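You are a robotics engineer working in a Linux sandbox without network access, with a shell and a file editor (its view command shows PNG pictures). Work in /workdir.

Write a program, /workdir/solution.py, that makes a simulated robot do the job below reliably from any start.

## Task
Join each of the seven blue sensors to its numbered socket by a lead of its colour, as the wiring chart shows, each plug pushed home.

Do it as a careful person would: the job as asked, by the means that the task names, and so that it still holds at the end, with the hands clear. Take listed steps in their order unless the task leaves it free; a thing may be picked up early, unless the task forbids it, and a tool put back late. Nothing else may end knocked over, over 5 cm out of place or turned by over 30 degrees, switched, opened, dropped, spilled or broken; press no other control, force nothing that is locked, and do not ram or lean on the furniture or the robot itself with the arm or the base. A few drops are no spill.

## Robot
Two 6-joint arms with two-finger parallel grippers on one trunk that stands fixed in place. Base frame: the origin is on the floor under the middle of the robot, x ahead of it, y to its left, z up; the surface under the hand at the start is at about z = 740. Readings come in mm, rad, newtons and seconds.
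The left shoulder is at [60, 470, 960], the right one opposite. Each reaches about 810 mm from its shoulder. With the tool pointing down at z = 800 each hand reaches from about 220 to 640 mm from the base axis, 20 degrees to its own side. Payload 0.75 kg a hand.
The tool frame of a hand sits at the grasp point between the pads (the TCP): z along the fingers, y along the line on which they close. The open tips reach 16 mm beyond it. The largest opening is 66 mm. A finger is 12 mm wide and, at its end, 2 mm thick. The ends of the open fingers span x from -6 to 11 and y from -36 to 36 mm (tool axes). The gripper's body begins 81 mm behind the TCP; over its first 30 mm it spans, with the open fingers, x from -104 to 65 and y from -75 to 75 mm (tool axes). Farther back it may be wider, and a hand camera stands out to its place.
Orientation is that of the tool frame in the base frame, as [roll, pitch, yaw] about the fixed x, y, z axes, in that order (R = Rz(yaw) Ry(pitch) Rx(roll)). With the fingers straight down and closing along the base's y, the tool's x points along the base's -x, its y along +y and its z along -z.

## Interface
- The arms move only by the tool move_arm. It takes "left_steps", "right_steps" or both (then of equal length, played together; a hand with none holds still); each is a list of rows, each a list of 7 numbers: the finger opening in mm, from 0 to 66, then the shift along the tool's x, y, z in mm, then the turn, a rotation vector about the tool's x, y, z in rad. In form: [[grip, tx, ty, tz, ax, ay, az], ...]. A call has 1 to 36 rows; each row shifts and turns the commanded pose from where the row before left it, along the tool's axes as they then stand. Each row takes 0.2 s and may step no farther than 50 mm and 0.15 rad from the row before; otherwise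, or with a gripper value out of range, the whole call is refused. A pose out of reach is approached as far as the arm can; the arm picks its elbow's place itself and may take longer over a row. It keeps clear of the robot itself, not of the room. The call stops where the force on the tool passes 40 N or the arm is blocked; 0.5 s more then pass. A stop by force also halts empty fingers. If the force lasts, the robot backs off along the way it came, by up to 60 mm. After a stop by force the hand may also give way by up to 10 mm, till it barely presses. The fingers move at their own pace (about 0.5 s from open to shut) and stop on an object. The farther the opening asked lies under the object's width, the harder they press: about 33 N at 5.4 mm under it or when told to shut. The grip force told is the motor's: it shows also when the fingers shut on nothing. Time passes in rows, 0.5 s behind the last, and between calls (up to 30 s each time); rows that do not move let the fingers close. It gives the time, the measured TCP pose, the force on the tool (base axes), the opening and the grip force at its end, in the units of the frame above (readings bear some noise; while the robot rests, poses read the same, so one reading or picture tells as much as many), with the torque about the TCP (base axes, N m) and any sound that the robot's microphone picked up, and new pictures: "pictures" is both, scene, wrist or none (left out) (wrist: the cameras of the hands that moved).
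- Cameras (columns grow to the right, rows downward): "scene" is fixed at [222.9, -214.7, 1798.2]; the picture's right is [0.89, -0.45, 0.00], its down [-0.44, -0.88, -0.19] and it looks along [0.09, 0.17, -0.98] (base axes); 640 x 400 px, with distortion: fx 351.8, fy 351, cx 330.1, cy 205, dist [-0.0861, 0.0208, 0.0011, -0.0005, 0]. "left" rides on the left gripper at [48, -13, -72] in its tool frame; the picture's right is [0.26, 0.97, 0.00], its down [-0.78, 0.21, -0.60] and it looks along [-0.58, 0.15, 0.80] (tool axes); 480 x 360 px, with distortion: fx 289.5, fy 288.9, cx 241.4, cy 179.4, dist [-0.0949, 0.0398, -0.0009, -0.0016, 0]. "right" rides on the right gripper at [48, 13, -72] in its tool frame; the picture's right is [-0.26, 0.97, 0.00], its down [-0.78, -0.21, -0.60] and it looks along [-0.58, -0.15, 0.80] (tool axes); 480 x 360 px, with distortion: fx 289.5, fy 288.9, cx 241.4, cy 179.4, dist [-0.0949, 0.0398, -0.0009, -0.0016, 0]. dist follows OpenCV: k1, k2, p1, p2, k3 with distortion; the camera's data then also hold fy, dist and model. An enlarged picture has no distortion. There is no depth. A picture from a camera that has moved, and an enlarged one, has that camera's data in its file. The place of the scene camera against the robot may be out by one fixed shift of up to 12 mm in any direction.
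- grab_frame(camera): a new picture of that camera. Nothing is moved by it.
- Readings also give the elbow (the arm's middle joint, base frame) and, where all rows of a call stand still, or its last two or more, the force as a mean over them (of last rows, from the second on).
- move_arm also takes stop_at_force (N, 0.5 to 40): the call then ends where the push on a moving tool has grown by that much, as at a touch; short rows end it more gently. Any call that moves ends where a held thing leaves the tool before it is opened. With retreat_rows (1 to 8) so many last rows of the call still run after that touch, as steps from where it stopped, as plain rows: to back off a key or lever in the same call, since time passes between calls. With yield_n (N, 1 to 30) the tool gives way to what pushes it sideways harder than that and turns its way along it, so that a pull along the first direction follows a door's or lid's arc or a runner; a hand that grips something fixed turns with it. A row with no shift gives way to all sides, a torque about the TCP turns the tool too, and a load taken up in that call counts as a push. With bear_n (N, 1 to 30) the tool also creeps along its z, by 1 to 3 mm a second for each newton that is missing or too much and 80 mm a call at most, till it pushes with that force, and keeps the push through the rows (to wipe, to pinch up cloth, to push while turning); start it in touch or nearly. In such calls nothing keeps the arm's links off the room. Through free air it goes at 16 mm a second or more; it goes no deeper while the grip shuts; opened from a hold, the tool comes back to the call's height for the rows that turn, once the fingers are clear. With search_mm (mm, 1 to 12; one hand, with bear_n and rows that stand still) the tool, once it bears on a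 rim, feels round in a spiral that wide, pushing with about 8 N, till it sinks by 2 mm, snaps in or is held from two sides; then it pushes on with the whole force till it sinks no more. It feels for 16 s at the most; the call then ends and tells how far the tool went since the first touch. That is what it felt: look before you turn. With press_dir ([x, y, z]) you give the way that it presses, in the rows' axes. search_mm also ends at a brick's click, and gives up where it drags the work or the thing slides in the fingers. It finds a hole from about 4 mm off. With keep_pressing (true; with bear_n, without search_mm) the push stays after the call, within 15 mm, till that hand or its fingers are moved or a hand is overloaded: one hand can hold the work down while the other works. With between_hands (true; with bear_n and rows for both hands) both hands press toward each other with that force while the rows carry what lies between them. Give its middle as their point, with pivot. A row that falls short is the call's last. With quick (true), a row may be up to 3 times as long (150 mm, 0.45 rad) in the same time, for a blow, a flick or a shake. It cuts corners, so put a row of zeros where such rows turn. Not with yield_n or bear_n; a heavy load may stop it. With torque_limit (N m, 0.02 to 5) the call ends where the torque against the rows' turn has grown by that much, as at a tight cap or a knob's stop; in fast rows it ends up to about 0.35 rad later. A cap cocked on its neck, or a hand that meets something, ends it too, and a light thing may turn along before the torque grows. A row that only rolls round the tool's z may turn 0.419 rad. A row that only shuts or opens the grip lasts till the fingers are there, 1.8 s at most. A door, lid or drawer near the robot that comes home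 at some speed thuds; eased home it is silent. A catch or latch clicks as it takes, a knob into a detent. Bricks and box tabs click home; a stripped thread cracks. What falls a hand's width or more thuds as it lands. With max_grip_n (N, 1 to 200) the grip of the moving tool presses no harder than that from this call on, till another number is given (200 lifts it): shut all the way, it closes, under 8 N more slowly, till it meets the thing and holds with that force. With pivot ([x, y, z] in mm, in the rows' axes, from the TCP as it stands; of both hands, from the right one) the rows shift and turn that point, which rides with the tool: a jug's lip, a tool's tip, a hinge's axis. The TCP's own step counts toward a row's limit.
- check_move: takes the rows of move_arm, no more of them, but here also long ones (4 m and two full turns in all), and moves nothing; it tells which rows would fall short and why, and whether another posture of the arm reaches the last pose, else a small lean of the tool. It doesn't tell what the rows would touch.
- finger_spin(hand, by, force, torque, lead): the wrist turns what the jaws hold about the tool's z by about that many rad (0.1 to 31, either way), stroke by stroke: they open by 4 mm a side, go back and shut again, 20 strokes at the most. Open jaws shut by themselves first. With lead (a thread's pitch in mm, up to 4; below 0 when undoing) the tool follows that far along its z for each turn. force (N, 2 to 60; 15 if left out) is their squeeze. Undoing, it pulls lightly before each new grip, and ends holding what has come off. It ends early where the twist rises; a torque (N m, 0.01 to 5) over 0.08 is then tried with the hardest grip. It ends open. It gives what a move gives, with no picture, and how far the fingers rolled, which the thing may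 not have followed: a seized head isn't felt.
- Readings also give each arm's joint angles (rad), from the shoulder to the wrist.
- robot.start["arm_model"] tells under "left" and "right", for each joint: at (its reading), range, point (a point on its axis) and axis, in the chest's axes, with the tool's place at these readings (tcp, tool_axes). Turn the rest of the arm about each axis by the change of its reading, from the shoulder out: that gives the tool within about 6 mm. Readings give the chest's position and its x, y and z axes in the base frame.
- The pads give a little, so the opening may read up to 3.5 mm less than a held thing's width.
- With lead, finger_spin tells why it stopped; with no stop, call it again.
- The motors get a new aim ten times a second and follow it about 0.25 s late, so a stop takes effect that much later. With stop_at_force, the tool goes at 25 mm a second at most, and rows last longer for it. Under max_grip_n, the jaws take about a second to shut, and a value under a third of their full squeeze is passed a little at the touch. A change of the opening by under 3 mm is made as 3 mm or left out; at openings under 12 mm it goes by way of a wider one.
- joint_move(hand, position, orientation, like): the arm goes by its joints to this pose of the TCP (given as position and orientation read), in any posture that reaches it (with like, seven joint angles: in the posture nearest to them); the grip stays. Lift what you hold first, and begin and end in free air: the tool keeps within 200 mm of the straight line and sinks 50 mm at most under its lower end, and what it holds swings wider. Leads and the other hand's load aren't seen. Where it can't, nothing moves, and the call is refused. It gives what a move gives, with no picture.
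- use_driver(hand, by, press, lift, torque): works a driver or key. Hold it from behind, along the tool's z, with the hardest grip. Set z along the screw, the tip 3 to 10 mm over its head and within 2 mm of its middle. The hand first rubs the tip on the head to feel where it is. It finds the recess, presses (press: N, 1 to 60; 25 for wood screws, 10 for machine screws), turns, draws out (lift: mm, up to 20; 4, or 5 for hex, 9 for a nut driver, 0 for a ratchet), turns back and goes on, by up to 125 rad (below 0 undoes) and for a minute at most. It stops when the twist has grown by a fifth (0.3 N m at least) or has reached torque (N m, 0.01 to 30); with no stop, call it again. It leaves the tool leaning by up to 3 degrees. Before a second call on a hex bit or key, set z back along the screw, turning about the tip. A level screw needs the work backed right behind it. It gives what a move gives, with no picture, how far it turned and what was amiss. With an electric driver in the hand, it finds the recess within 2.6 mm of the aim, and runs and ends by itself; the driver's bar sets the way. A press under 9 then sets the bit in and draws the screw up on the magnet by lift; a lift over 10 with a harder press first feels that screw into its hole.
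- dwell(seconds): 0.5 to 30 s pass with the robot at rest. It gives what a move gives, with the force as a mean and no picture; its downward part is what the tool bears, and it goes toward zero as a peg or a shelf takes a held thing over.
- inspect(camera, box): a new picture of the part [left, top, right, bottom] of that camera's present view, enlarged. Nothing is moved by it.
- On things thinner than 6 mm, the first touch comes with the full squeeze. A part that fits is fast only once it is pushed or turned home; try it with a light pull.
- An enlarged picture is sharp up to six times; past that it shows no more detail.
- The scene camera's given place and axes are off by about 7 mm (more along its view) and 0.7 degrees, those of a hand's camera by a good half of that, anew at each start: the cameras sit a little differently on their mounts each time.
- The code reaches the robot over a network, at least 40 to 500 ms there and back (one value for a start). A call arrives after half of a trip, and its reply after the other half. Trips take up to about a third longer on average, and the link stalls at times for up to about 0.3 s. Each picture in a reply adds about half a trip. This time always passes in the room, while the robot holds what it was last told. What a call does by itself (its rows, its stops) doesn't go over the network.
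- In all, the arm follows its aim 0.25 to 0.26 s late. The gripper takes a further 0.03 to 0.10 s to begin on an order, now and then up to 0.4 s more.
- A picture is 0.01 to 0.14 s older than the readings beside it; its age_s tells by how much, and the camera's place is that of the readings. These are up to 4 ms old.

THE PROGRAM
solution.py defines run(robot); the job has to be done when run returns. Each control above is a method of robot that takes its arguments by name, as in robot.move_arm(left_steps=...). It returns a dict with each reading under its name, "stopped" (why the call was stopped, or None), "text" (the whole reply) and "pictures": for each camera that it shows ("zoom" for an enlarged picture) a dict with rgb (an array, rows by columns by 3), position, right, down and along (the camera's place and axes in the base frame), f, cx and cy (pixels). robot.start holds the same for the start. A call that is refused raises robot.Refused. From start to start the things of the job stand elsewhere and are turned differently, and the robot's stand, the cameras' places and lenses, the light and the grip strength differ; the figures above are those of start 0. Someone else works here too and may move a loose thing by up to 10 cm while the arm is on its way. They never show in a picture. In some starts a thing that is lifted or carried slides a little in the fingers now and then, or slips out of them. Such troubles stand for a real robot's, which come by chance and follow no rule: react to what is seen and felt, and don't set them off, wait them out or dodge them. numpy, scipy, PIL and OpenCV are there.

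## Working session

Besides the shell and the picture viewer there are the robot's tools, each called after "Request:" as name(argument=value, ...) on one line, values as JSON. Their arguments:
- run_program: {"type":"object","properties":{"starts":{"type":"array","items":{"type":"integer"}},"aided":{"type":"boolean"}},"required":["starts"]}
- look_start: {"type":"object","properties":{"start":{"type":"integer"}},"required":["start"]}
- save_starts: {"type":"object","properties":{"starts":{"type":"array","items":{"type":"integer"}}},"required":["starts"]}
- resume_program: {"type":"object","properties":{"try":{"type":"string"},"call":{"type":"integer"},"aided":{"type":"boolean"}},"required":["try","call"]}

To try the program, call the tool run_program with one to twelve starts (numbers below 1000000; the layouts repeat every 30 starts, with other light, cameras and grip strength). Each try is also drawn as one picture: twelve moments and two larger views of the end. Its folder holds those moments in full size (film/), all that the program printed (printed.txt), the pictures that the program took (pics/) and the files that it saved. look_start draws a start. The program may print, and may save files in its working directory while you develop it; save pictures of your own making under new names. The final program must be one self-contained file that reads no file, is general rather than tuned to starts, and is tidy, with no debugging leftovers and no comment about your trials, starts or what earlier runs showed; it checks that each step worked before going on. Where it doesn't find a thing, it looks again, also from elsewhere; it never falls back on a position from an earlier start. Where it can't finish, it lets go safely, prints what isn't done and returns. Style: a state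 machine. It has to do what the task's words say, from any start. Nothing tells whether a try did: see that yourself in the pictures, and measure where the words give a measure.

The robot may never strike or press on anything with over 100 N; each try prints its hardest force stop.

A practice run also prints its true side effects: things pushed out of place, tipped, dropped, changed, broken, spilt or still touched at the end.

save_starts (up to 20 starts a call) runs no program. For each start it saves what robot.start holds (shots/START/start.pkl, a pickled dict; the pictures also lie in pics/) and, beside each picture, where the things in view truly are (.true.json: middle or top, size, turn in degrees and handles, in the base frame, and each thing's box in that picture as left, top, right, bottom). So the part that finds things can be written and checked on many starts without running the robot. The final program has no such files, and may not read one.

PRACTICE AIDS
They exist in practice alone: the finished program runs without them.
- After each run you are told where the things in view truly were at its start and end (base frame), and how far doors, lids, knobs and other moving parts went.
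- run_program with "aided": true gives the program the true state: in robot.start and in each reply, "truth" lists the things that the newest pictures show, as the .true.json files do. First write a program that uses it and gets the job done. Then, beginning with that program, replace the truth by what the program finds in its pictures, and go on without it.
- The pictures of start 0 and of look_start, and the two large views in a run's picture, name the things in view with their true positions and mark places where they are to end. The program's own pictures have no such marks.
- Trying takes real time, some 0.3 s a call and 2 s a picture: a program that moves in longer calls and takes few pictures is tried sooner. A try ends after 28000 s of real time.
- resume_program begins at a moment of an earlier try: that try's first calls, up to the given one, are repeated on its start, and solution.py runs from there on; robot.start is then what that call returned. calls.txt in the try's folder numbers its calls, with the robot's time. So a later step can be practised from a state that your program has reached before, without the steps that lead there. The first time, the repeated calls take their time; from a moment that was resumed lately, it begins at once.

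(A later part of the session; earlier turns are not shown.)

```bash
cd /workdir; cat > util.py <<'E'
import pickle, numpy as np, cv2, json
def proj(c,P):
    P=np.asarray(P,float); d=P-np.asarray(c['position'])
    z=d@np.asarray(c['along']); x=d@np.asarray(c['right'])/z; y=d@np.asarray(c['down'])/z
    k=c.get('dist')
    if k is not None:
        r2=x*x+y*y; g=1+k[0]*r2+k[1]*r2*r2+k[4]*r2**3
        x,y=x*g+2*k[2]*x*y+k[3]*(r2+2*x*x), y*g+k[2]*(r2+2*y*y)+2*k[3]*x*y
    return np.stack([c['f']*x+c['cx'],c.get('fy',c['f'])*y+c['cy']],-1)
def top(c,z=745,x=(150,800),y=(-650,550),res=1.0):
    X,Y=np.meshgrid(np.arange(x[1],x[0],-res),np.arange(y[1],y[0],-res),indexing='ij')
    uv=proj(c,np.stack([X,Y,np.full_like(X,z,dtype=float)],-1)).astype(np.float32)
    return cv2.remap(c['rgb'],uv[...,0],uv[...,1],cv2.INTER_CUBIC)
E
python3 -c "
from util import *
for k in range(0,30,15):
    ims=[]
    for i in range(k,k+15):
        s=pickle.load(open(f'shots/{i}/start.pkl','rb'))
        im=top(s['pictures']['scene'],x=(180,760),y=(-700,500),res=2.)[:,:,::-1].copy()
        im=np.clip(im*1.4,0,255).astype(np.uint8)
        cv2.putText(im,str(i),(10,30),0,1,(255,255,255),2)
        ims.append(im)
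    cv2.imwrite(f'v/top{k}.png',np.vstack([np.hstack(ims[j:j+3]) for j in range(0,15,3)]))
for i in range(30):
    t=json.load(open(f'shots/{i}/pics/000_scene.true.json'))
    s=pickle.load(open(f'shots/{i}/start.pkl','rb'))
    print(i,s['pictures']['scene']['position'],s['left_position'],s['right_position'],set(x['name'] for x in t['things'])-{'yellow sensor lead','black sensor lead','orange sensor lead','yellow plug','black plug','orange plug'},sorted(set(x['centre'][2] for x in t['things'] if 'plug' in x['name'])))
"
```

```text
0 [ 222.9 -214.7 1798.2] [379.1, 173.8, 967.4] [322.5, -142.9, 1050.2] set() [747.0]
1 [ 167.5 -273.  1813.5] [393.9, 210.1, 1015.5] [268.1, -106.8, 1064.8] set() [747.0, 749.0]
2 [ 168.3 -275.5 1787.6] [395.8, 129.7, 967.3] [382.3, -166.0, 968.1] set() [747.0]
3 [ 249.4 -252.4 1815.7] [302.8, 183.2, 1077.7] [341.1, -88.4, 1024.1] set() [747.0]
4 [-1.0000e-01  3.1670e+02  2.1032e+03] [362.0, 208.8, 1048.5] [339.4, -93.6, 997.2] set() [747.0]
5 [ 160.5 -206.  1792.4] [382.2, 167.0, 989.1] [327.5, -130.8, 1010.1] set() [747.0]
6 [ -20.  -377.6 2083.5] [327.1, 133.7, 1049.8] [332.7, -116.3, 1025.1] set() [747.0]
7 [ 200.4 -225.9 1792.3] [259.9, 127.9, 1090.9] [316.1, -156.8, 1034.9] set() [747.0, 748.0]
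8 [  59.2  -40.1 1797.2] [415.2, 260.8, 1009.9] [349.0, -48.4, 966.4] set() [747.0]
9 [ 264.3 -177.3 1817.3] [323.9, 141.5, 1018.4] [327.5, -130.9, 1027.5] set() [747.0]
10 [ 182.    35.1 1851.9] [324.3, 140.8, 1048.6] [260.8, -123.9, 1068.7] set() [747.0]
11 [ -11.4 -275.6 2134.5] [368.3, 196.7, 1013.9] [274.2, -90.5, 1084.2] set() [747.0, 748.0]
12 [  10.8 -301.6 2117. ] [402.0, 246.5, 1043.7] [344.1, -75.0, 999.7] set() [747.0]
13 [ 247.  -342.1 1767.4] [317.1, 156.5, 1062.0] [275.4, -85.0, 1073.0] set() [747.0]
14 [ 237.9 -116.2 1779.9] [334.0, 347.0, 994.0] [350.5, -34.1, 990.5] set() [747.0, 748.0]
15 [ 236.6 -174.3 1824.9] [313.4, 162.5, 1085.6] [321.2, -146.5, 1037.3] set() [747.0, 749.0]
16 [ 220.3  -36.  1840.5] [466.7, 372.4, 1017.3] [349.2, -46.5, 1012.0] set() [747.0]
17 [ 187.4  -60.6 1811.4] [377.2, 178.9, 1004.4] [270.8, -100.5, 1075.0] set() [747.0, 749.0]
18 [ 269.8 -238.  1815.4] [376.4, 179.1, 993.9] [330.2, -124.1, 1047.2] set() [747.0]
19 [ 238.2  -33.1 1831.4] [381.8, 223.5, 1048.0] [336.7, -104.9, 1027.0] set() [747.0]
20 [ 213.  -205.2 1829.6] [357.8, 215.4, 994.8] [345.1, -68.7, 1013.0] set() [747.0]
21 [ 163.9 -142.2 1794.7] [405.4, 402.3, 1065.8] [347.9, -55.0, 1020.9] set() [747.0, 748.0]
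22 [ 198.  -311.4 1785.5] [314.0, 163.7, 1091.9] [376.5, -179.3, 1002.3] set() [747.0, 748.0]
23 [ 220.8 -161.6 1818.2] [454.4, 319.2, 989.2] [281.5, -63.5, 1043.8] set() [747.0]
24 [ 159.    22.5 1825.7] [331.4, 300.2, 1062.8] [350.5, -26.4, 966.3] set() [747.0]
25 [ 259.6 -184.4 1813.3] [271.7, 97.6, 1059.2] [357.9, -215.2, 1061.0] set() [747.0]
26 [ 196.3  -74.8 1807.7] [462.3, 351.5, 991.4] [342.5, -81.3, 995.8] set() [747.0, 748.0]
27 [ -26.6 -210.  2088.7] [412.9, 253.4, 1006.4] [349.6, -40.5, 966.3] set() [747.0]
28 [  85.7 -393.6 2106.3] [319.5, 151.8, 1053.5] [336.5, -106.7, 1038.0] set() [747.0]
29 [ 183.9 -219.9 1788.9] [364.5, 253.9, 1071.8] [272.6, -94.7, 1074.4] set() [747.0]
```

View /workdir/v/top0.png

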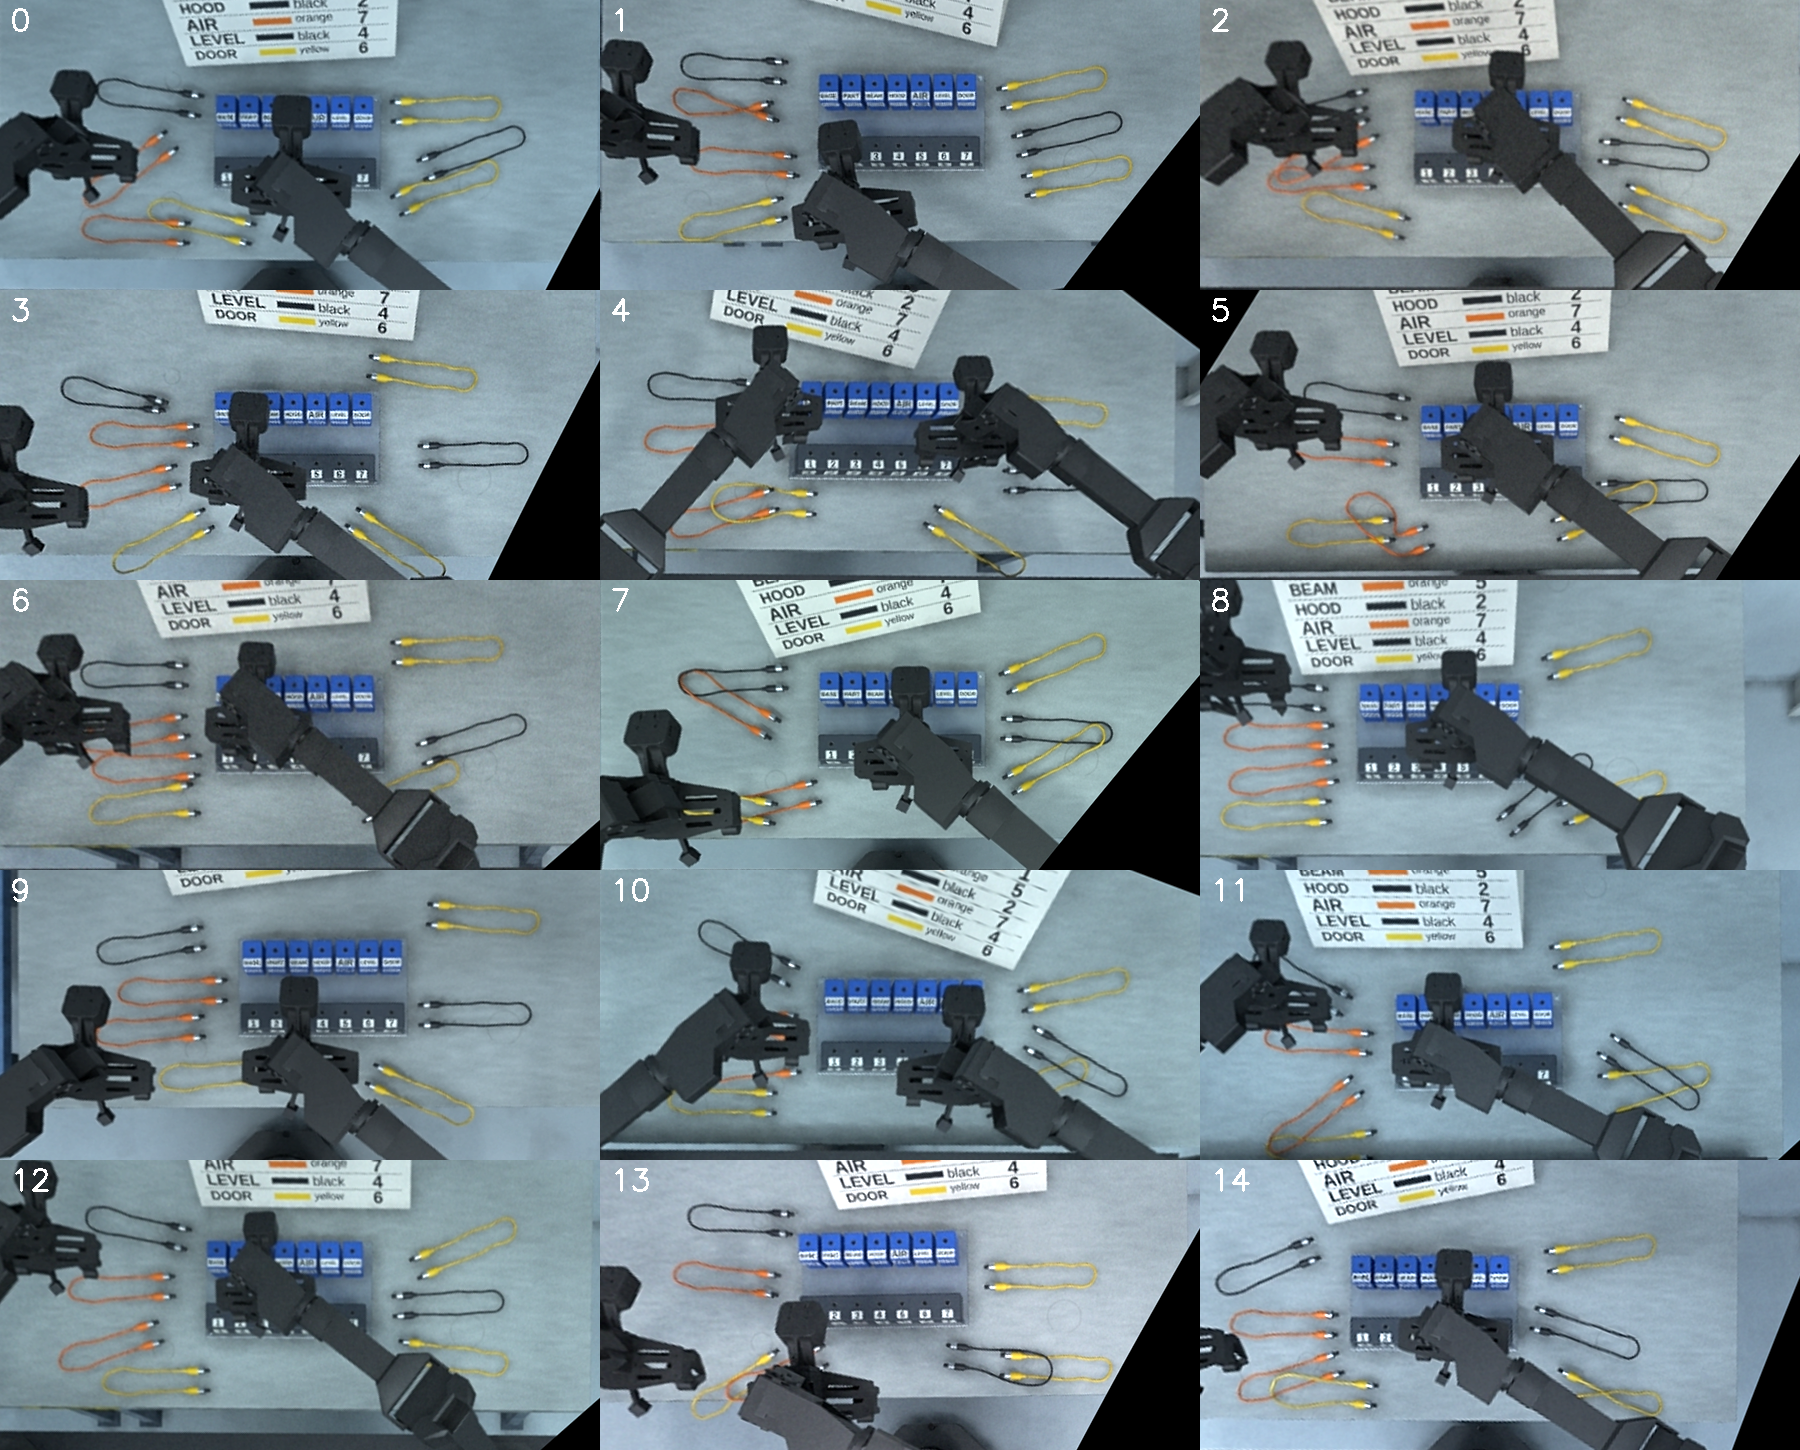

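View /workdir/v/top15.png

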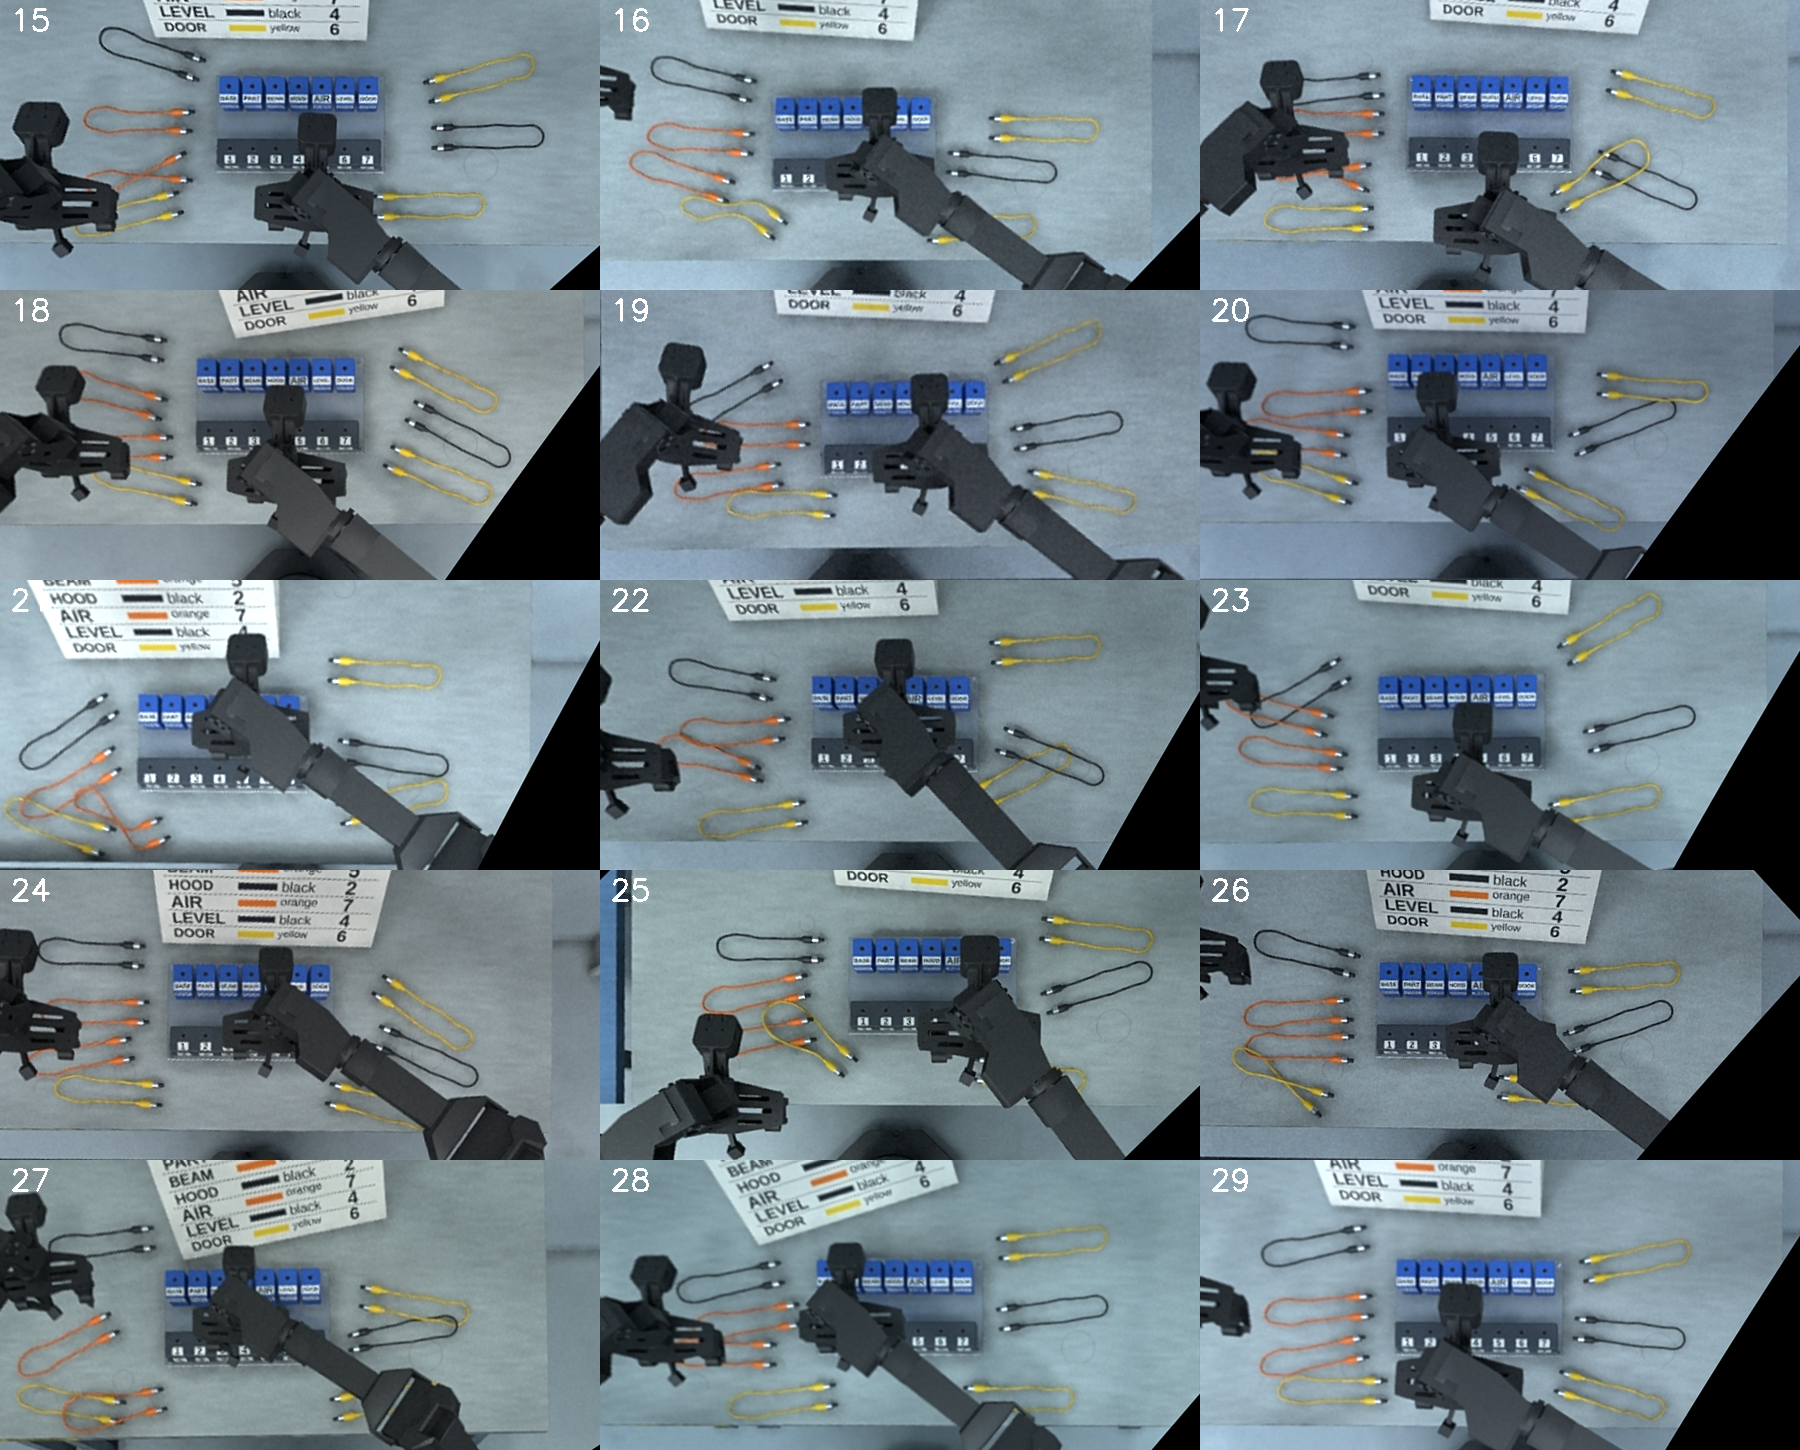

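```bash
cd /workdir; cat > base.py <<'E'
import numpy as np, cv2, pickle, time
from scipy.spatial.transform import Rotation as Rot
np.set_printoptions(precision=2,suppress=True,linewidth=200)
def unit(v):
    v=np.asarray(v,float); return v/np.linalg.norm(v)
def rpy(o): return Rot.from_euler('xyz',o).as_matrix()
def frame(z,x):
    z=unit(z); x=np.asarray(x,float); x=unit(x-z*(x@z)); return np.stack([x,np.cross(z,x),z],1)
class Rig:
    def __init__(s,robot):
        s.r=robot; s.last=dict(robot.start); s.n=0; s.log=[]
        s.grip={h:66. for h in('left','right')}
        s.cmd={h:s.pose(h) for h in('left','right')}
    def pose(s,h): return np.array(s.last[h+'_position'],float),rpy(s.last[h+'_orientation'])
    def note(s,r):
        s.last.update(r); return r
    def rows(s,h,p,R,grip=None,step=40,turn=.13,n=None):
        p0,R0=s.cmd[h]
        if grip is not None: s.grip[h]=grip
        w=Rot.from_matrix(R0.T@R).as_rotvec()
        n=n or max(1,int(np.ceil(max(np.linalg.norm(p-p0)/step,np.linalg.norm(w)/turn))))
        out=[];Rc=R0
        for i in range(n):
            out.append([float(s.grip[h]),*(Rc.T@(p-p0)/n),*(w/n)]); Rc=Rc@Rot.from_rotvec(w/n).as_matrix()
        s.cmd[h]=(np.array(p,float),R)
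        return [[float(v) for v in r] for r in out]
    def go(s,h,p,R=None,grip=None,step=40,turn=.13,**kw):
        R=s.cmd[h][1] if R is None else R
        rows=s.rows(h,np.array(p,float),R,grip,step,turn)
        for i in range(0,len(rows),36):
            r=s.note(s.r.move_arm(**{h+'_steps':rows[i:i+36]},**kw))
            if r['stopped']: print('STOP',r['stopped']); break
        q,Q=s.pose(h)
        print(h,'t',r['clock'],'cmd',np.array(p,float),'err',q-p,np.degrees(Rot.from_matrix(Q@R.T).as_rotvec()),'F',r[h+'_contact_force'],'gap',r[h+'_finger_gap'],r[h+'_grip_force'],'q',r[h+'_joint angles'])
        return r
    def pic(s,cam,box=None,name=None):
        r=s.r.grab_frame(camera=cam) if box is None else s.r.inspect(camera=cam,box=[int(b) for b in box])
        c=r['pictures'][cam if box is None else 'zoom']
        s.n+=1
        s.log.append((name,cam,c,{k:v for k,v in s.last.items() if k!='pictures'}))
        pickle.dump(s.log[-1],open(f'p{s.n:03d}_{name}.pkl','wb'))
        return c
def proj(c,P):
    P=np.asarray(P,float); d=P-np.asarray(c['position'])
    z=d@np.asarray(c['along']); x=d@np.asarray(c['right'])/z; y=d@np.asarray(c['down'])/z
    k=c.get('dist')
    if k is not None:
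        r2=x*x+y*y; g=1+k[0]*r2+k[1]*r2*r2+k[4]*r2**3
        x,y=x*g+2*k[2]*x*y+k[3]*(r2+2*x*x), y*g+k[2]*(r2+2*y*y)+2*k[3]*x*y
    return np.stack([c['f']*x+c['cx'],c.get('fy',c['f'])*y+c['cy']],-1)
DOWN=frame([0,0,-1],[-1,0,0])
E
cat > e1.py <<'E'
def run(robot):
    g=Rig(robot); t=time.time()
    sc=robot.start['pictures']['scene']
    r=g.go('left',[420,520,1050],DOWN); print(r['text'])
    g.go('right',[330,-600,1100],DOWN)
    print(time.time()-t)
    c=g.pic('scene',name='all')
    print(time.time()-t)
    for P,w in (([480,-90,770],160),([480,-20,770],107),([480,-160,770],107),([400,-350,747],107),([400,-350,747],60)):
        u,v=proj(sc,P)
        c=g.pic('scene',[u-w/2,v-w*.3125,u+w/2,v+w*.3125],name='z')
        print({k:(v if k!='rgb' else v.shape) for k,v in c.items()})
    print(time.time()-t)
    g.go('right',[330,-330,900],DOWN)
    g.go('right',[350,-340,800],DOWN)
    g.pic('right',name='plug')
    c=g.pic('right',[160,120,320,240],name='plugz')
    print({k:(v if k!='rgb' else v.shape) for k,v in c.items()})
    g.go('right',[350,-340,900],DOWN)
    g.go('right',[430,-150,900],DOWN)
    g.pic('right',name='panel')
    g.go('right',[440,-150,830],DOWN)
    g.pic('right',name='panel')
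    c=g.pic('right',[160,120,320,240],name='panelz')
    g.go('right',[530,-150,840],DOWN)
    g.pic('right',name='panel')
    c=g.pic('right',[160,120,320,240],name='panelz')
    g.go('right',[430,-150,900],DOWN,grip=14)
    g.pic('right',name='f14')
    print(robot.check_move(right_steps=[[14,0,0,0,0,1.2,0]]))
    print(time.time()-t)
E
cat base.py e1.py > solution.py
```

```text
(no output)
```

Request:
run_program(starts=[0])

```text
start 0: the program ran to its end; ended at 21 s after 24 calls; force stops 0; side effects: none; picture: runs/004_start0/film.png
truly, at the start (base frame, mm): yellow sensor lead middle [324.0, 121.0, 743.0]; yellow plug middle [277.0, 15.0, 747.0], turned -15.0 degrees; yellow plug middle [316.0, 5.0, 747.0], turned 167.0 degrees; yellow sensor lead middle [401.0, -426.0, 743.0]; yellow plug middle [343.0, -329.0, 747.0], turned -152.0 degrees; yellow plug middle [378.0, -310.0, 747.0], turned 28.0 degrees; orange sensor lead middle [298.0, 254.0, 743.0]; orange plug middle [273.0, 141.0, 747.0], turned -4.0 degrees; orange plug middle [313.0, 139.0, 747.0], turned 178.0 degrees; black sensor lead middle [471.0, -478.0, 743.0]; black plug middle [412.0, -378.0, 747.0], turned -160.0 degrees; black plug middle [449.0, -364.0, 747.0], turned 21.0 degrees; orange sensor lead middle [400.0, 263.0, 743.0]; orange plug middle [450.0, 159.0, 747.0], turned 35.0 degrees; orange plug middle [483.0, 183.0, 747.0], turned -143.0 degrees; black sensor lead middle [570.0, 229.0, 743.0]
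truly, at the end (base frame, mm): yellow sensor lead middle [324.0, 121.0, 743.0]; yellow plug middle [277.0, 15.0, 747.0], turned -15.0 degrees; yellow plug middle [316.0, 5.0, 747.0], turned 167.0 degrees; yellow sensor lead middle [401.0, -426.0, 743.0]; yellow plug middle [343.0, -329.0, 747.0], turned -152.0 degrees; yellow plug middle [378.0, -310.0, 747.0], turned 28.0 degrees; orange sensor lead middle [298.0, 254.0, 743.0]; orange plug middle [273.0, 141.0, 747.0], turned -4.0 degrees; orange plug middle [313.0, 139.0, 747.0], turned 178.0 degrees; black sensor lead middle [471.0, -478.0, 743.0]; black plug middle [412.0, -378.0, 747.0], turned -160.0 degrees; black plug middle [449.0, -364.0, 747.0], turned 21.0 degrees; orange sensor lead middle [400.0, 263.0, 743.0]; orange plug middle [450.0, 159.0, 747.0], turned 35.0 degrees; orange plug middle [483.0, 183.0, 747.0], turned -143.0 degrees; black sensor lead middle [570.0, 229.0, 743.0]
 640, 3)}
{'position': array([ 222.9, -214.7, 1798.2]), 'right': array([ 0.89, -0.45,  0.  ]), 'down': array([-0.44, -0.88, -0.19]), 'along': array([ 0.09,  0.17, -0.98]), 'f': 2055.0, 'cx': -83.9, 'cy': 130.4, 'age_s': 0.054, 'rgb': (397, 640, 3)}
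{'position': array([ 222.9, -214.7, 1798.2]), 'right': array([ 0.89, -0.45,  0.  ]), 'down': array([-0.44, -0.88, -0.19]), 'along': array([ 0.09,  0.17, -0.98]), 'f': 2014.4, 'cx': -113.7, 'cy': -275.8, 'age_s': 0.039, 'rgb': (397, 640, 3)}
{'position': array([ 222.9, -214.7, 1798.2]), 'right': array([ 0.89, -0.45,  0.  ]), 'down': array([-0.44, -0.88, -0.19]), 'along': array([ 0.09,  0.17, -0.98]), 'f': 3653.8, 'cx': -456.2, 'cy': -658.3, 'age_s': 0.048, 'rgb': (397, 640, 3)}
4.032792329788208
right t 10.2 cmd [ 330. -330.  900.] err [-0.4  1.5  4.6] [ 0.49 -0.11 -0.09] F [0.5, -0.7, 1.6] gap 65.9 0.2 q [0.478, -0.038, 0.0, 2.162, 0.01, 1.012, 0.473]
right t 11.5 cmd [ 350. -340.  800.] err [2.1 4.  5.8] [ 0.49 -0.29 -0.03] F [1.6, 1.3, 3.4] gap 65.9 0.1 q [0.428, 0.241, 0.0, 2.213, 0.01, 0.681, 0.419]
{'position': array([ 303.6, -323.8,  877.7]), 'right': array([0.26, 0.97, 0.01]), 'down': array([ 0.77, -0.21,  0.6 ]), 'along': array([ 0.58, -0.15, -0.8 ]), 'f': 852.6, 'cx': 243.7, 'cy': 177.2, 'age_s': 0.033, 'rgb': (358, 480, 3)}
right t 13.4 cmd [ 350. -340.  900.] err [-3.2  1.9 -5.9] [0.09 1.09 0.09] F [0.4, -0.8, -5.5] gap 65.9 0.0 q [0.426, 0.028, 0.0, 2.122, 0.01, 1.009, 0.417]
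right t 15.3 cmd [ 430. -150.  900.] err [-2.2 -0.2  0.8] [ 0.09  0.29 -0.02] F [-8.3, -6.7, -1.0] gap 65.9 0.1 q [0.714, 0.524, 0.0, 1.349, 0.005, 1.271, 0.712]
right t 16.7 cmd [ 440. -150.  830.] err [0.1 3.7 6.3] [ 0.32 -0.12 -0.21] F [1.3, 2.3, 3.0] gap 65.9 0.1 q [0.703, 0.641, 0.0, 1.372, 0.005, 1.124, 0.703]
right t 18.7 cmd [ 530. -150.  840.] err [-1.6  0.9  0.6] [ 0.04  0.4  -0.32] F [-13.5, -9.4, -0.6] gap 65.9 0.0 q [0.599, 0.915, 0.0, 0.841, 0.005, 1.391, 0.604]
right t 20.7 cmd [ 430. -150.  900.] err [-0.5  1.1 -8. ] [-0.72  1.09 -0.03] F [10.9, 9.3, -1.2] gap 14.0 0.0 q [0.714, 0.553, 0.0, 1.328, 0.005, 1.281, 0.712]
{'stopped': None, 'text': 'right hand would fall short: row 1 (row 1: joint 5 at its end (1 is at the shoulder); short by 2.0 mm and 0.471 rad; no clear posture reaches the last pose from here)', 'right hand would fall short': 'row 1 (row 1: joint 5 at its end (1 is at the shoulder); short by 2.0 mm and 0.471 rad; no clear posture reaches the last pose from here)', 'pictures': {}}
9.712011098861694
```

```bash
cd /workdir; ls runs/004_start0 runs/004_start0/pics; head -c 2500 runs/004_start0/printed.txt; cat runs/004_start0/calls.txt | cut -c1-150 | head; cat >> util.py <<'E'
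import glob
def sheet(ims,out,cols=3,size=None,gain=1.):
    ims=[cv2.imread(i) if isinstance(i,str) else i for i in ims]
    if size: ims=[cv2.resize(i,None,fx=size/i.shape[1],fy=size/i.shape[1],interpolation=cv2.INTER_AREA if size<i.shape[1] else cv2.INTER_CUBIC) for i in ims]
    H=max(i.shape[0] for i in ims);W=max(i.shape[1] for i in ims)
    rows=-(-len(ims)//cols); o=np.zeros((rows*H,cols*W,3),np.uint8)
    for k,i in enumerate(ims): o[k//cols*H:k//cols*H+i.shape[0],k%cols*W:k%cols*W+i.shape[1]]=i
    cv2.imwrite(out,np.clip(o*float(gain),0,255).astype(np.uint8))
def load(run,pat='*'):
    return [pickle.load(open(f,'rb')) for f in sorted(glob.glob(f'{run}/**/p[0-9][0-9][0-9]_{pat}.pkl',recursive=True))]
E
python3 -c "
from util import *
L=load('runs/004_start0')
sheet([l[2]['rgb'][:,:,::-1] for l in L[:6]],'v/a.png',3,gain=1.4)
sheet([l[2]['rgb'][:,:,::-1] for l in L[6:]],'v/b.png',4,gain=1.4)
"
```

```text
runs/004_start0:
calls.txt
film
film.png
p001_all.pkl
p002_z.pkl
p003_z.pkl
p004_z.pkl
p005_z.pkl
p006_z.pkl
p007_plug.pkl
p008_plugz.pkl
p009_panel.pkl
p010_panel.pkl
p011_panelz.pkl
p012_panel.pkl
p013_panelz.pkl
p014_f14.pkl
pics
printed.txt
solution.py

runs/004_start0/pics:
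000_left.json
000_left.png
000_right.json
000_right.png
000_scene.json
000_scene.png
004_scene.json
004_scene.png
005_zoom.json
005_zoom.png
006_zoom.json
006_zoom.png
007_zoom.json
007_zoom.png
008_zoom.json
008_zoom.png
009_zoom.json
009_zoom.png
013_right.json
013_right.png
014_zoom.json
014_zoom.png
017_right.json
017_right.png
020_right.json
020_right.png
021_zoom.json
021_zoom.png
023_right.json
023_right.png
024_zoom.json
024_zoom.png
026_right.json
026_right.png
left t 2.6 cmd [ 420.  520. 1050.] err [-1.8 -1.2 -3. ] [-0.66  0.29  0.02] F [-7.9, -1.3, -5.2] gap 65.9 0.0 q [-0.143, 0.012, 0.0, 1.6, 0.01, 1.536, -0.143]
clock: 2.6
left_position: [418.2, 518.8, 1047.0]
left_orientation: [-3.13, -0.005, 3.142]
left_contact_force: [-7.9, -1.3, -5.2]
left_wrist_torque: [0.07, -0.2, 0.03]
left_finger_gap: 65.9
left_grip_force: 0.0
left_joint angles: [-0.143, 0.012, 0.0, 1.6, 0.01, 1.536, -0.143]
left_elbow: [123.1, 479.0, 1259.1]
right_position: [322.3, -142.7, 1050.4]
right_orientation: [-3.129, -0.012, -3.138]
right_contact_force: [-3.1, -3.1, -1.7]
right_wrist_torque: [0.14, -0.13, -0.02]
right_finger_gap: 65.9
right_grip_force: 0.0
right_joint angles: [0.894, 0.218, 0.0, 1.319, 0.002, 1.621, 0.89]
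right_elbow: [137.0, -374.0, 1240.0]
left joints allow a turn about the tool's z of: [2.793, -3.142]
chest position: [-0.0, -0.2, 960.0]
chest axes: [[1.0, 0.0, 0.0], [0.0, 1.0, 0.0], [0.0, 0.0, 1.0]]
right t 5.7 cmd [ 330. -600. 1100.] err [-3.   0.7 -4.5] [ 1.01  0.28 -0.21] F [-5.5, 2.1, -4.9] gap 65.9 0.1 q [-0.459, -0.194, 0.0, 1.667, 0.012, 1.682, -0.454]
1.2605938911437988
1.9636342525482178
{'position': array([ 222.9, -214.7, 1798.2]), 'right': array([ 0.89, -0.45,  0.  ]), 'down': array([-0.44, -0.88, -0.19]), 'along': array([ 0.09,  0.17, -0.98]), 'f': 1371.8, 'cx': 93.7, 'cy': 234.5, 'age_s': 0.026, 'rgb': (397, 640, 3)}
{'position': array([ 222.9, -214.7, 1798.2]), 'right': array([ 0.89, -0.45,  0.  ]), 'down': array([-0.44, -0.88, -0.19]), 'along': array([ 0.09,  0.17, -0.98]), 'f': 2057.7, 'cx': 45.5, 'cy': 373.3, 'age_s': 0.035, 'rgb': (397, 640, 3)}
{'position': array([ 222.9, -214.7, 1798.2]), 'right': array([ 0.89, -0.45,  0.  ]), 'down': array([-0.44, -0.88, -0.19]), 'along': array([ 0.09,  0.17, -0.98]), 'f': 2055.0, 'cx': -83.9, 'cy': 130.4, 'age_s': 0.054, 'rgb': (397, 640, 3)}
{'position': array([ 222.9, -214.7, 1798.2]), 'right': array([ 0.89, -0.45,  0.  ]), 'down': array([-0.44, -0.88, -0.19]), 'along': array([ 0.09,  0.17, -0.98]), 'f': 2014.4, 'cx': -113.7, 'cy': -275.8, 'age_s': 0.039, 'rgb': (397, 640, 3)}
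{'position': array([ 222.9, -214.7, 1798.2]), 'right': array([ 0.89, -0.45,  0.  ]), 'down': array([-0.44, -0.88, -0.19]), 'along': array([ 0.09,  0.17, -0.98]), 'f': 3653.8, 'cx': -456.2, 'cy': -658.3, 'age_s': 0.048, 'rgb': (397, 640, 3)}
4.032792329788208
right t 10.2 cmd [ 330. -330.  900.] err [-0.4  1.5  4.6] [ 0.49 -0.11 -0.09] F [0.5, -0.7, 1.6] gap 65.9 0.2 q [0.478, -0.038, 0.0, 2.11 2.6 s move_arm
2 5.7 s move_arm
3 5.9 s grab_frame
4 6.3 s inspect
5 6.6 s inspect
6 6.9 s inspect
7 7.2 s inspect
8 7.5 s inspect
9 10.2 s move_arm
10 11.5 s move_arm
```

View /workdir/v/a.png

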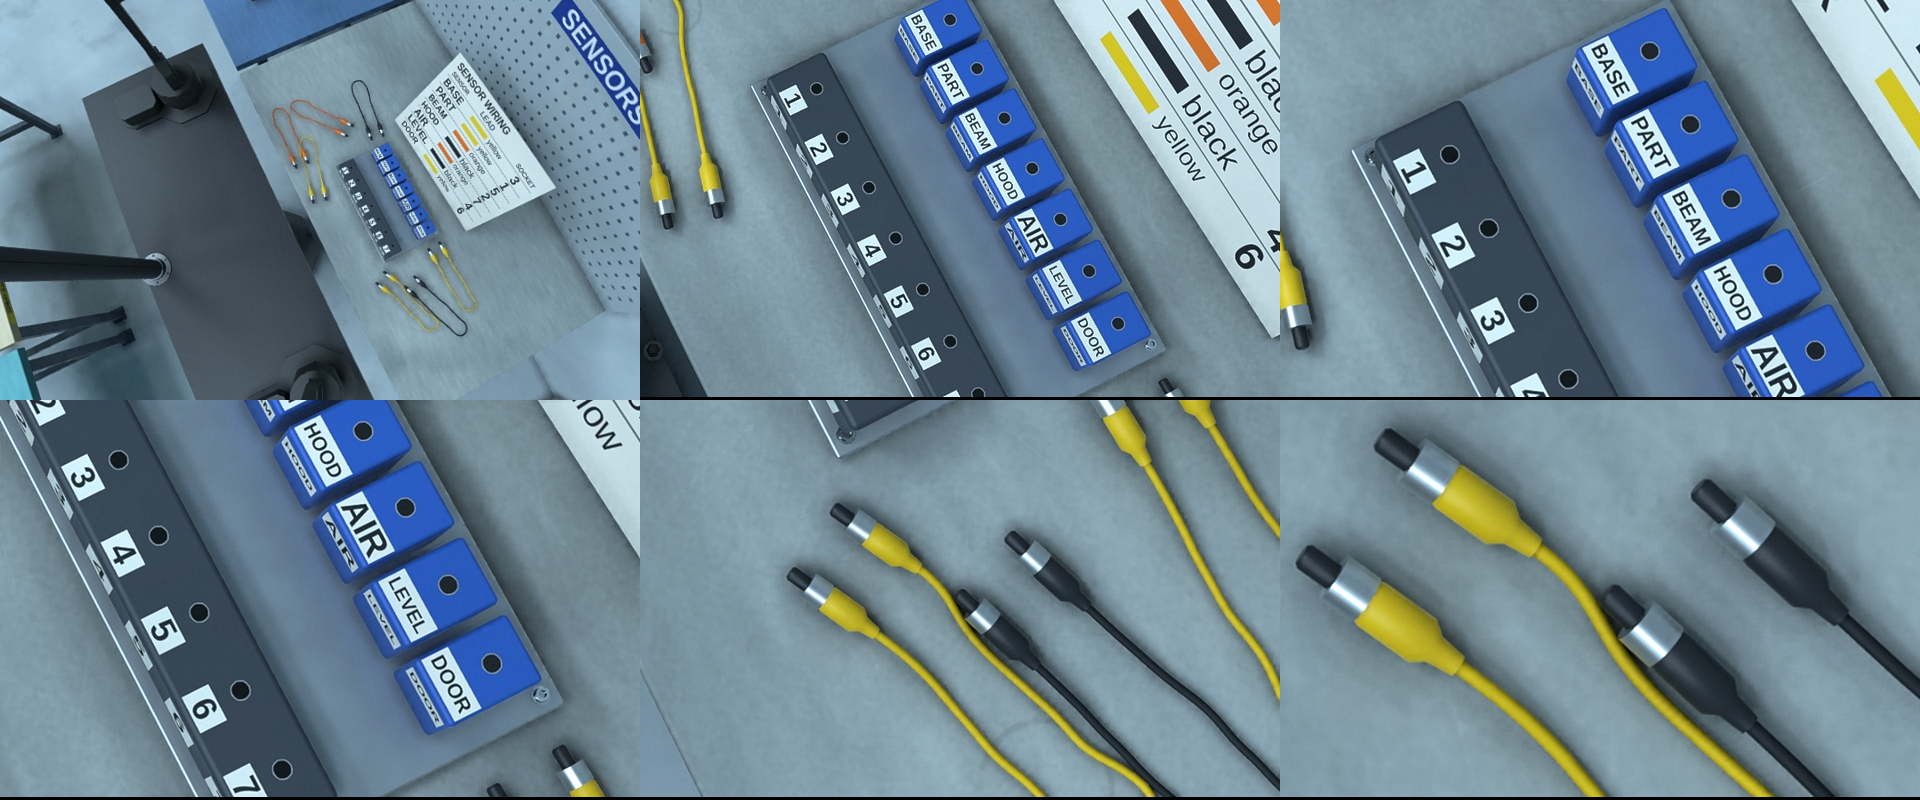

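View /workdir/v/b.png

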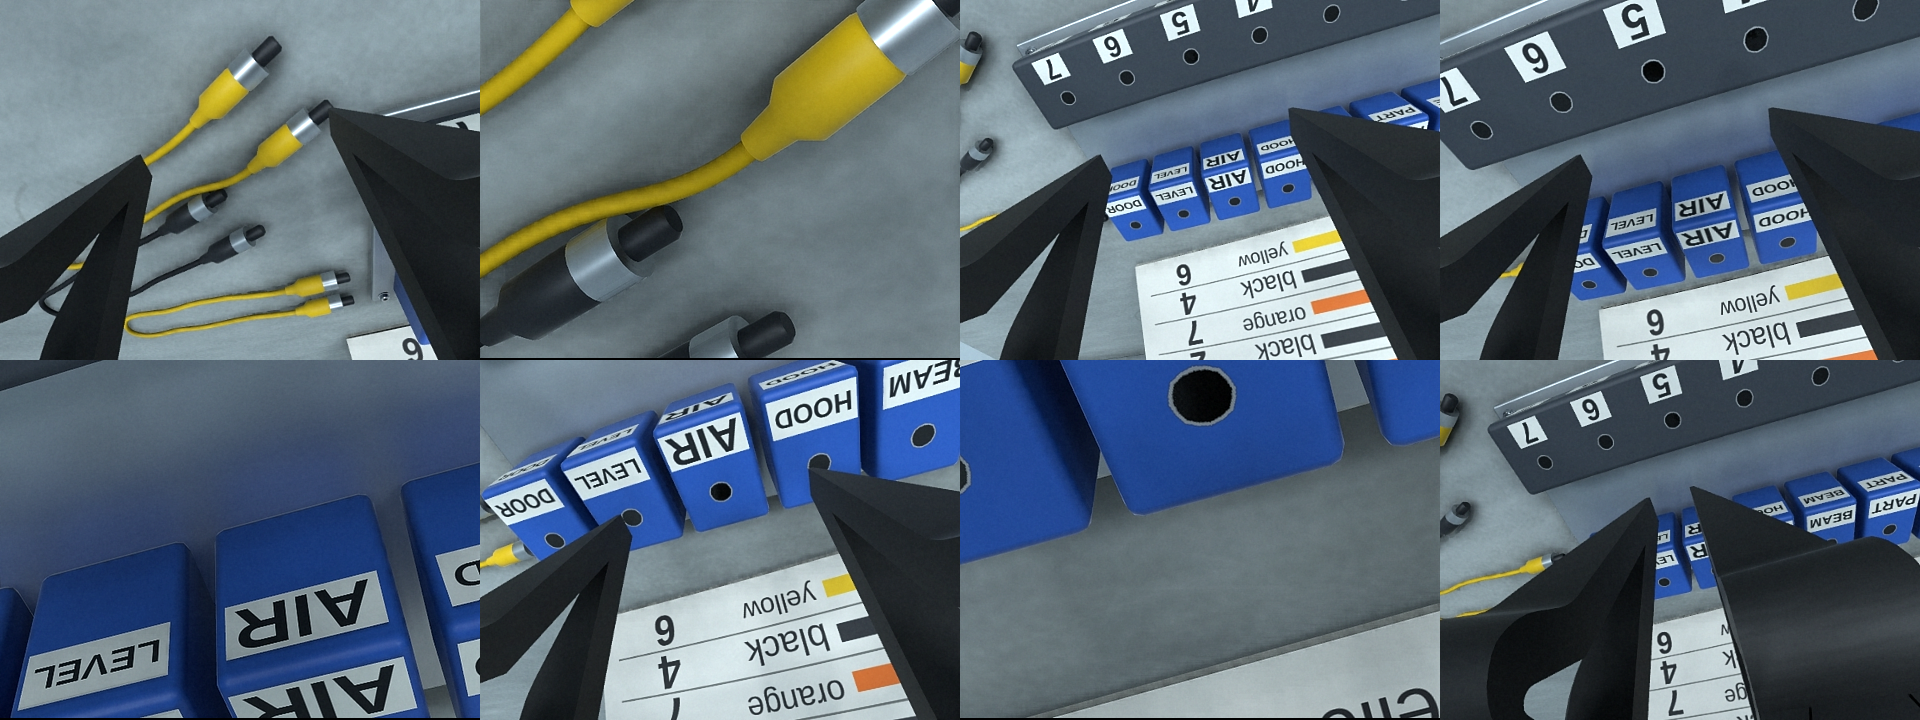

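```bash
cd /workdir; cat >> base.py <<'E'
def tilt(az,t,s=1):
    """tool z leaning t deg from straight down toward azimuth az; s=1: camera side under"""
    az,t=np.radians([az,t]); h=np.array([np.cos(az),np.sin(az),0]); dn=np.array([0,0,-1.])
    return frame(np.cos(t)*dn+np.sin(t)*h, s*(np.sin(t)*dn-np.cos(t)*h))
E
cat > e2.py <<'E'
def run(robot):
    g=Rig(robot); t=time.time()
    sc=robot.start['pictures']['scene']
    pickle.dump(robot.start,open('start.pkl','wb'))
    g.go('left',[420,520,1050],DOWN)
    g.go('right',[330,-600,1100],DOWN)
    c=g.pic('scene',name='all')
    im=c['rgb'].astype(float); m=(im[...,2]>1.8*im[...,0]+15)&(im[...,2]>1.45*im[...,1])
    vv,uu=np.nonzero(m); d=np.stack([(uu-c['cx'])/c['f'],(vv-c['cy'])/c['f'],np.ones(len(uu))],1)@np.array([c['right'],c['down'],c['along']])
    P=c['position']+d*((790-c['position'][2])/d[:,2])[:,None]
    P=P[(P[:,0]<680)&(P[:,0]>400)&(abs(P[:,1])<330)]
    C=(np.percentile(P,3,axis=0)+np.percentile(P,97,axis=0))/2+[-45,0,0]; print(C)
    for dP,w in (([0,0,0],200),([0,80,0],107),([0,-80,0],107)):
        u,v=proj(sc,C+dP)
        c=g.pic('scene',[u-w/2,v-w*.3125,u+w/2,v+w*.3125],name='z')
    for h,sg in (('right',-1),('left',1)):
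        g.go(h,C+[-60,sg*250,200],DOWN)
        for dP,az,tl in (([0,60,170],0,0),([60,0,150],0,0),([40,100,100],0,0),([0,100,130],0,25),([0,0,130],0,40),([0,0,130],-45,40),([60,20,130],-45,50),([60,40,130],-90,40),([0,60,130],-90,10),([0,60,130],-90,-15),([60,100,120],-30,0),([20,100,120],30,30)):
            g.go(h,C+np.array(dP)*[1,sg,1],tilt(az*sg,tl))
            g.pic(h,name='hand')
        g.go(h,C+[-60,sg*250,200],DOWN)
        g.go(h,[330,sg*600,1100],DOWN)
E
cat base.py e2.py > solution.py
```

```text
(no output)
```

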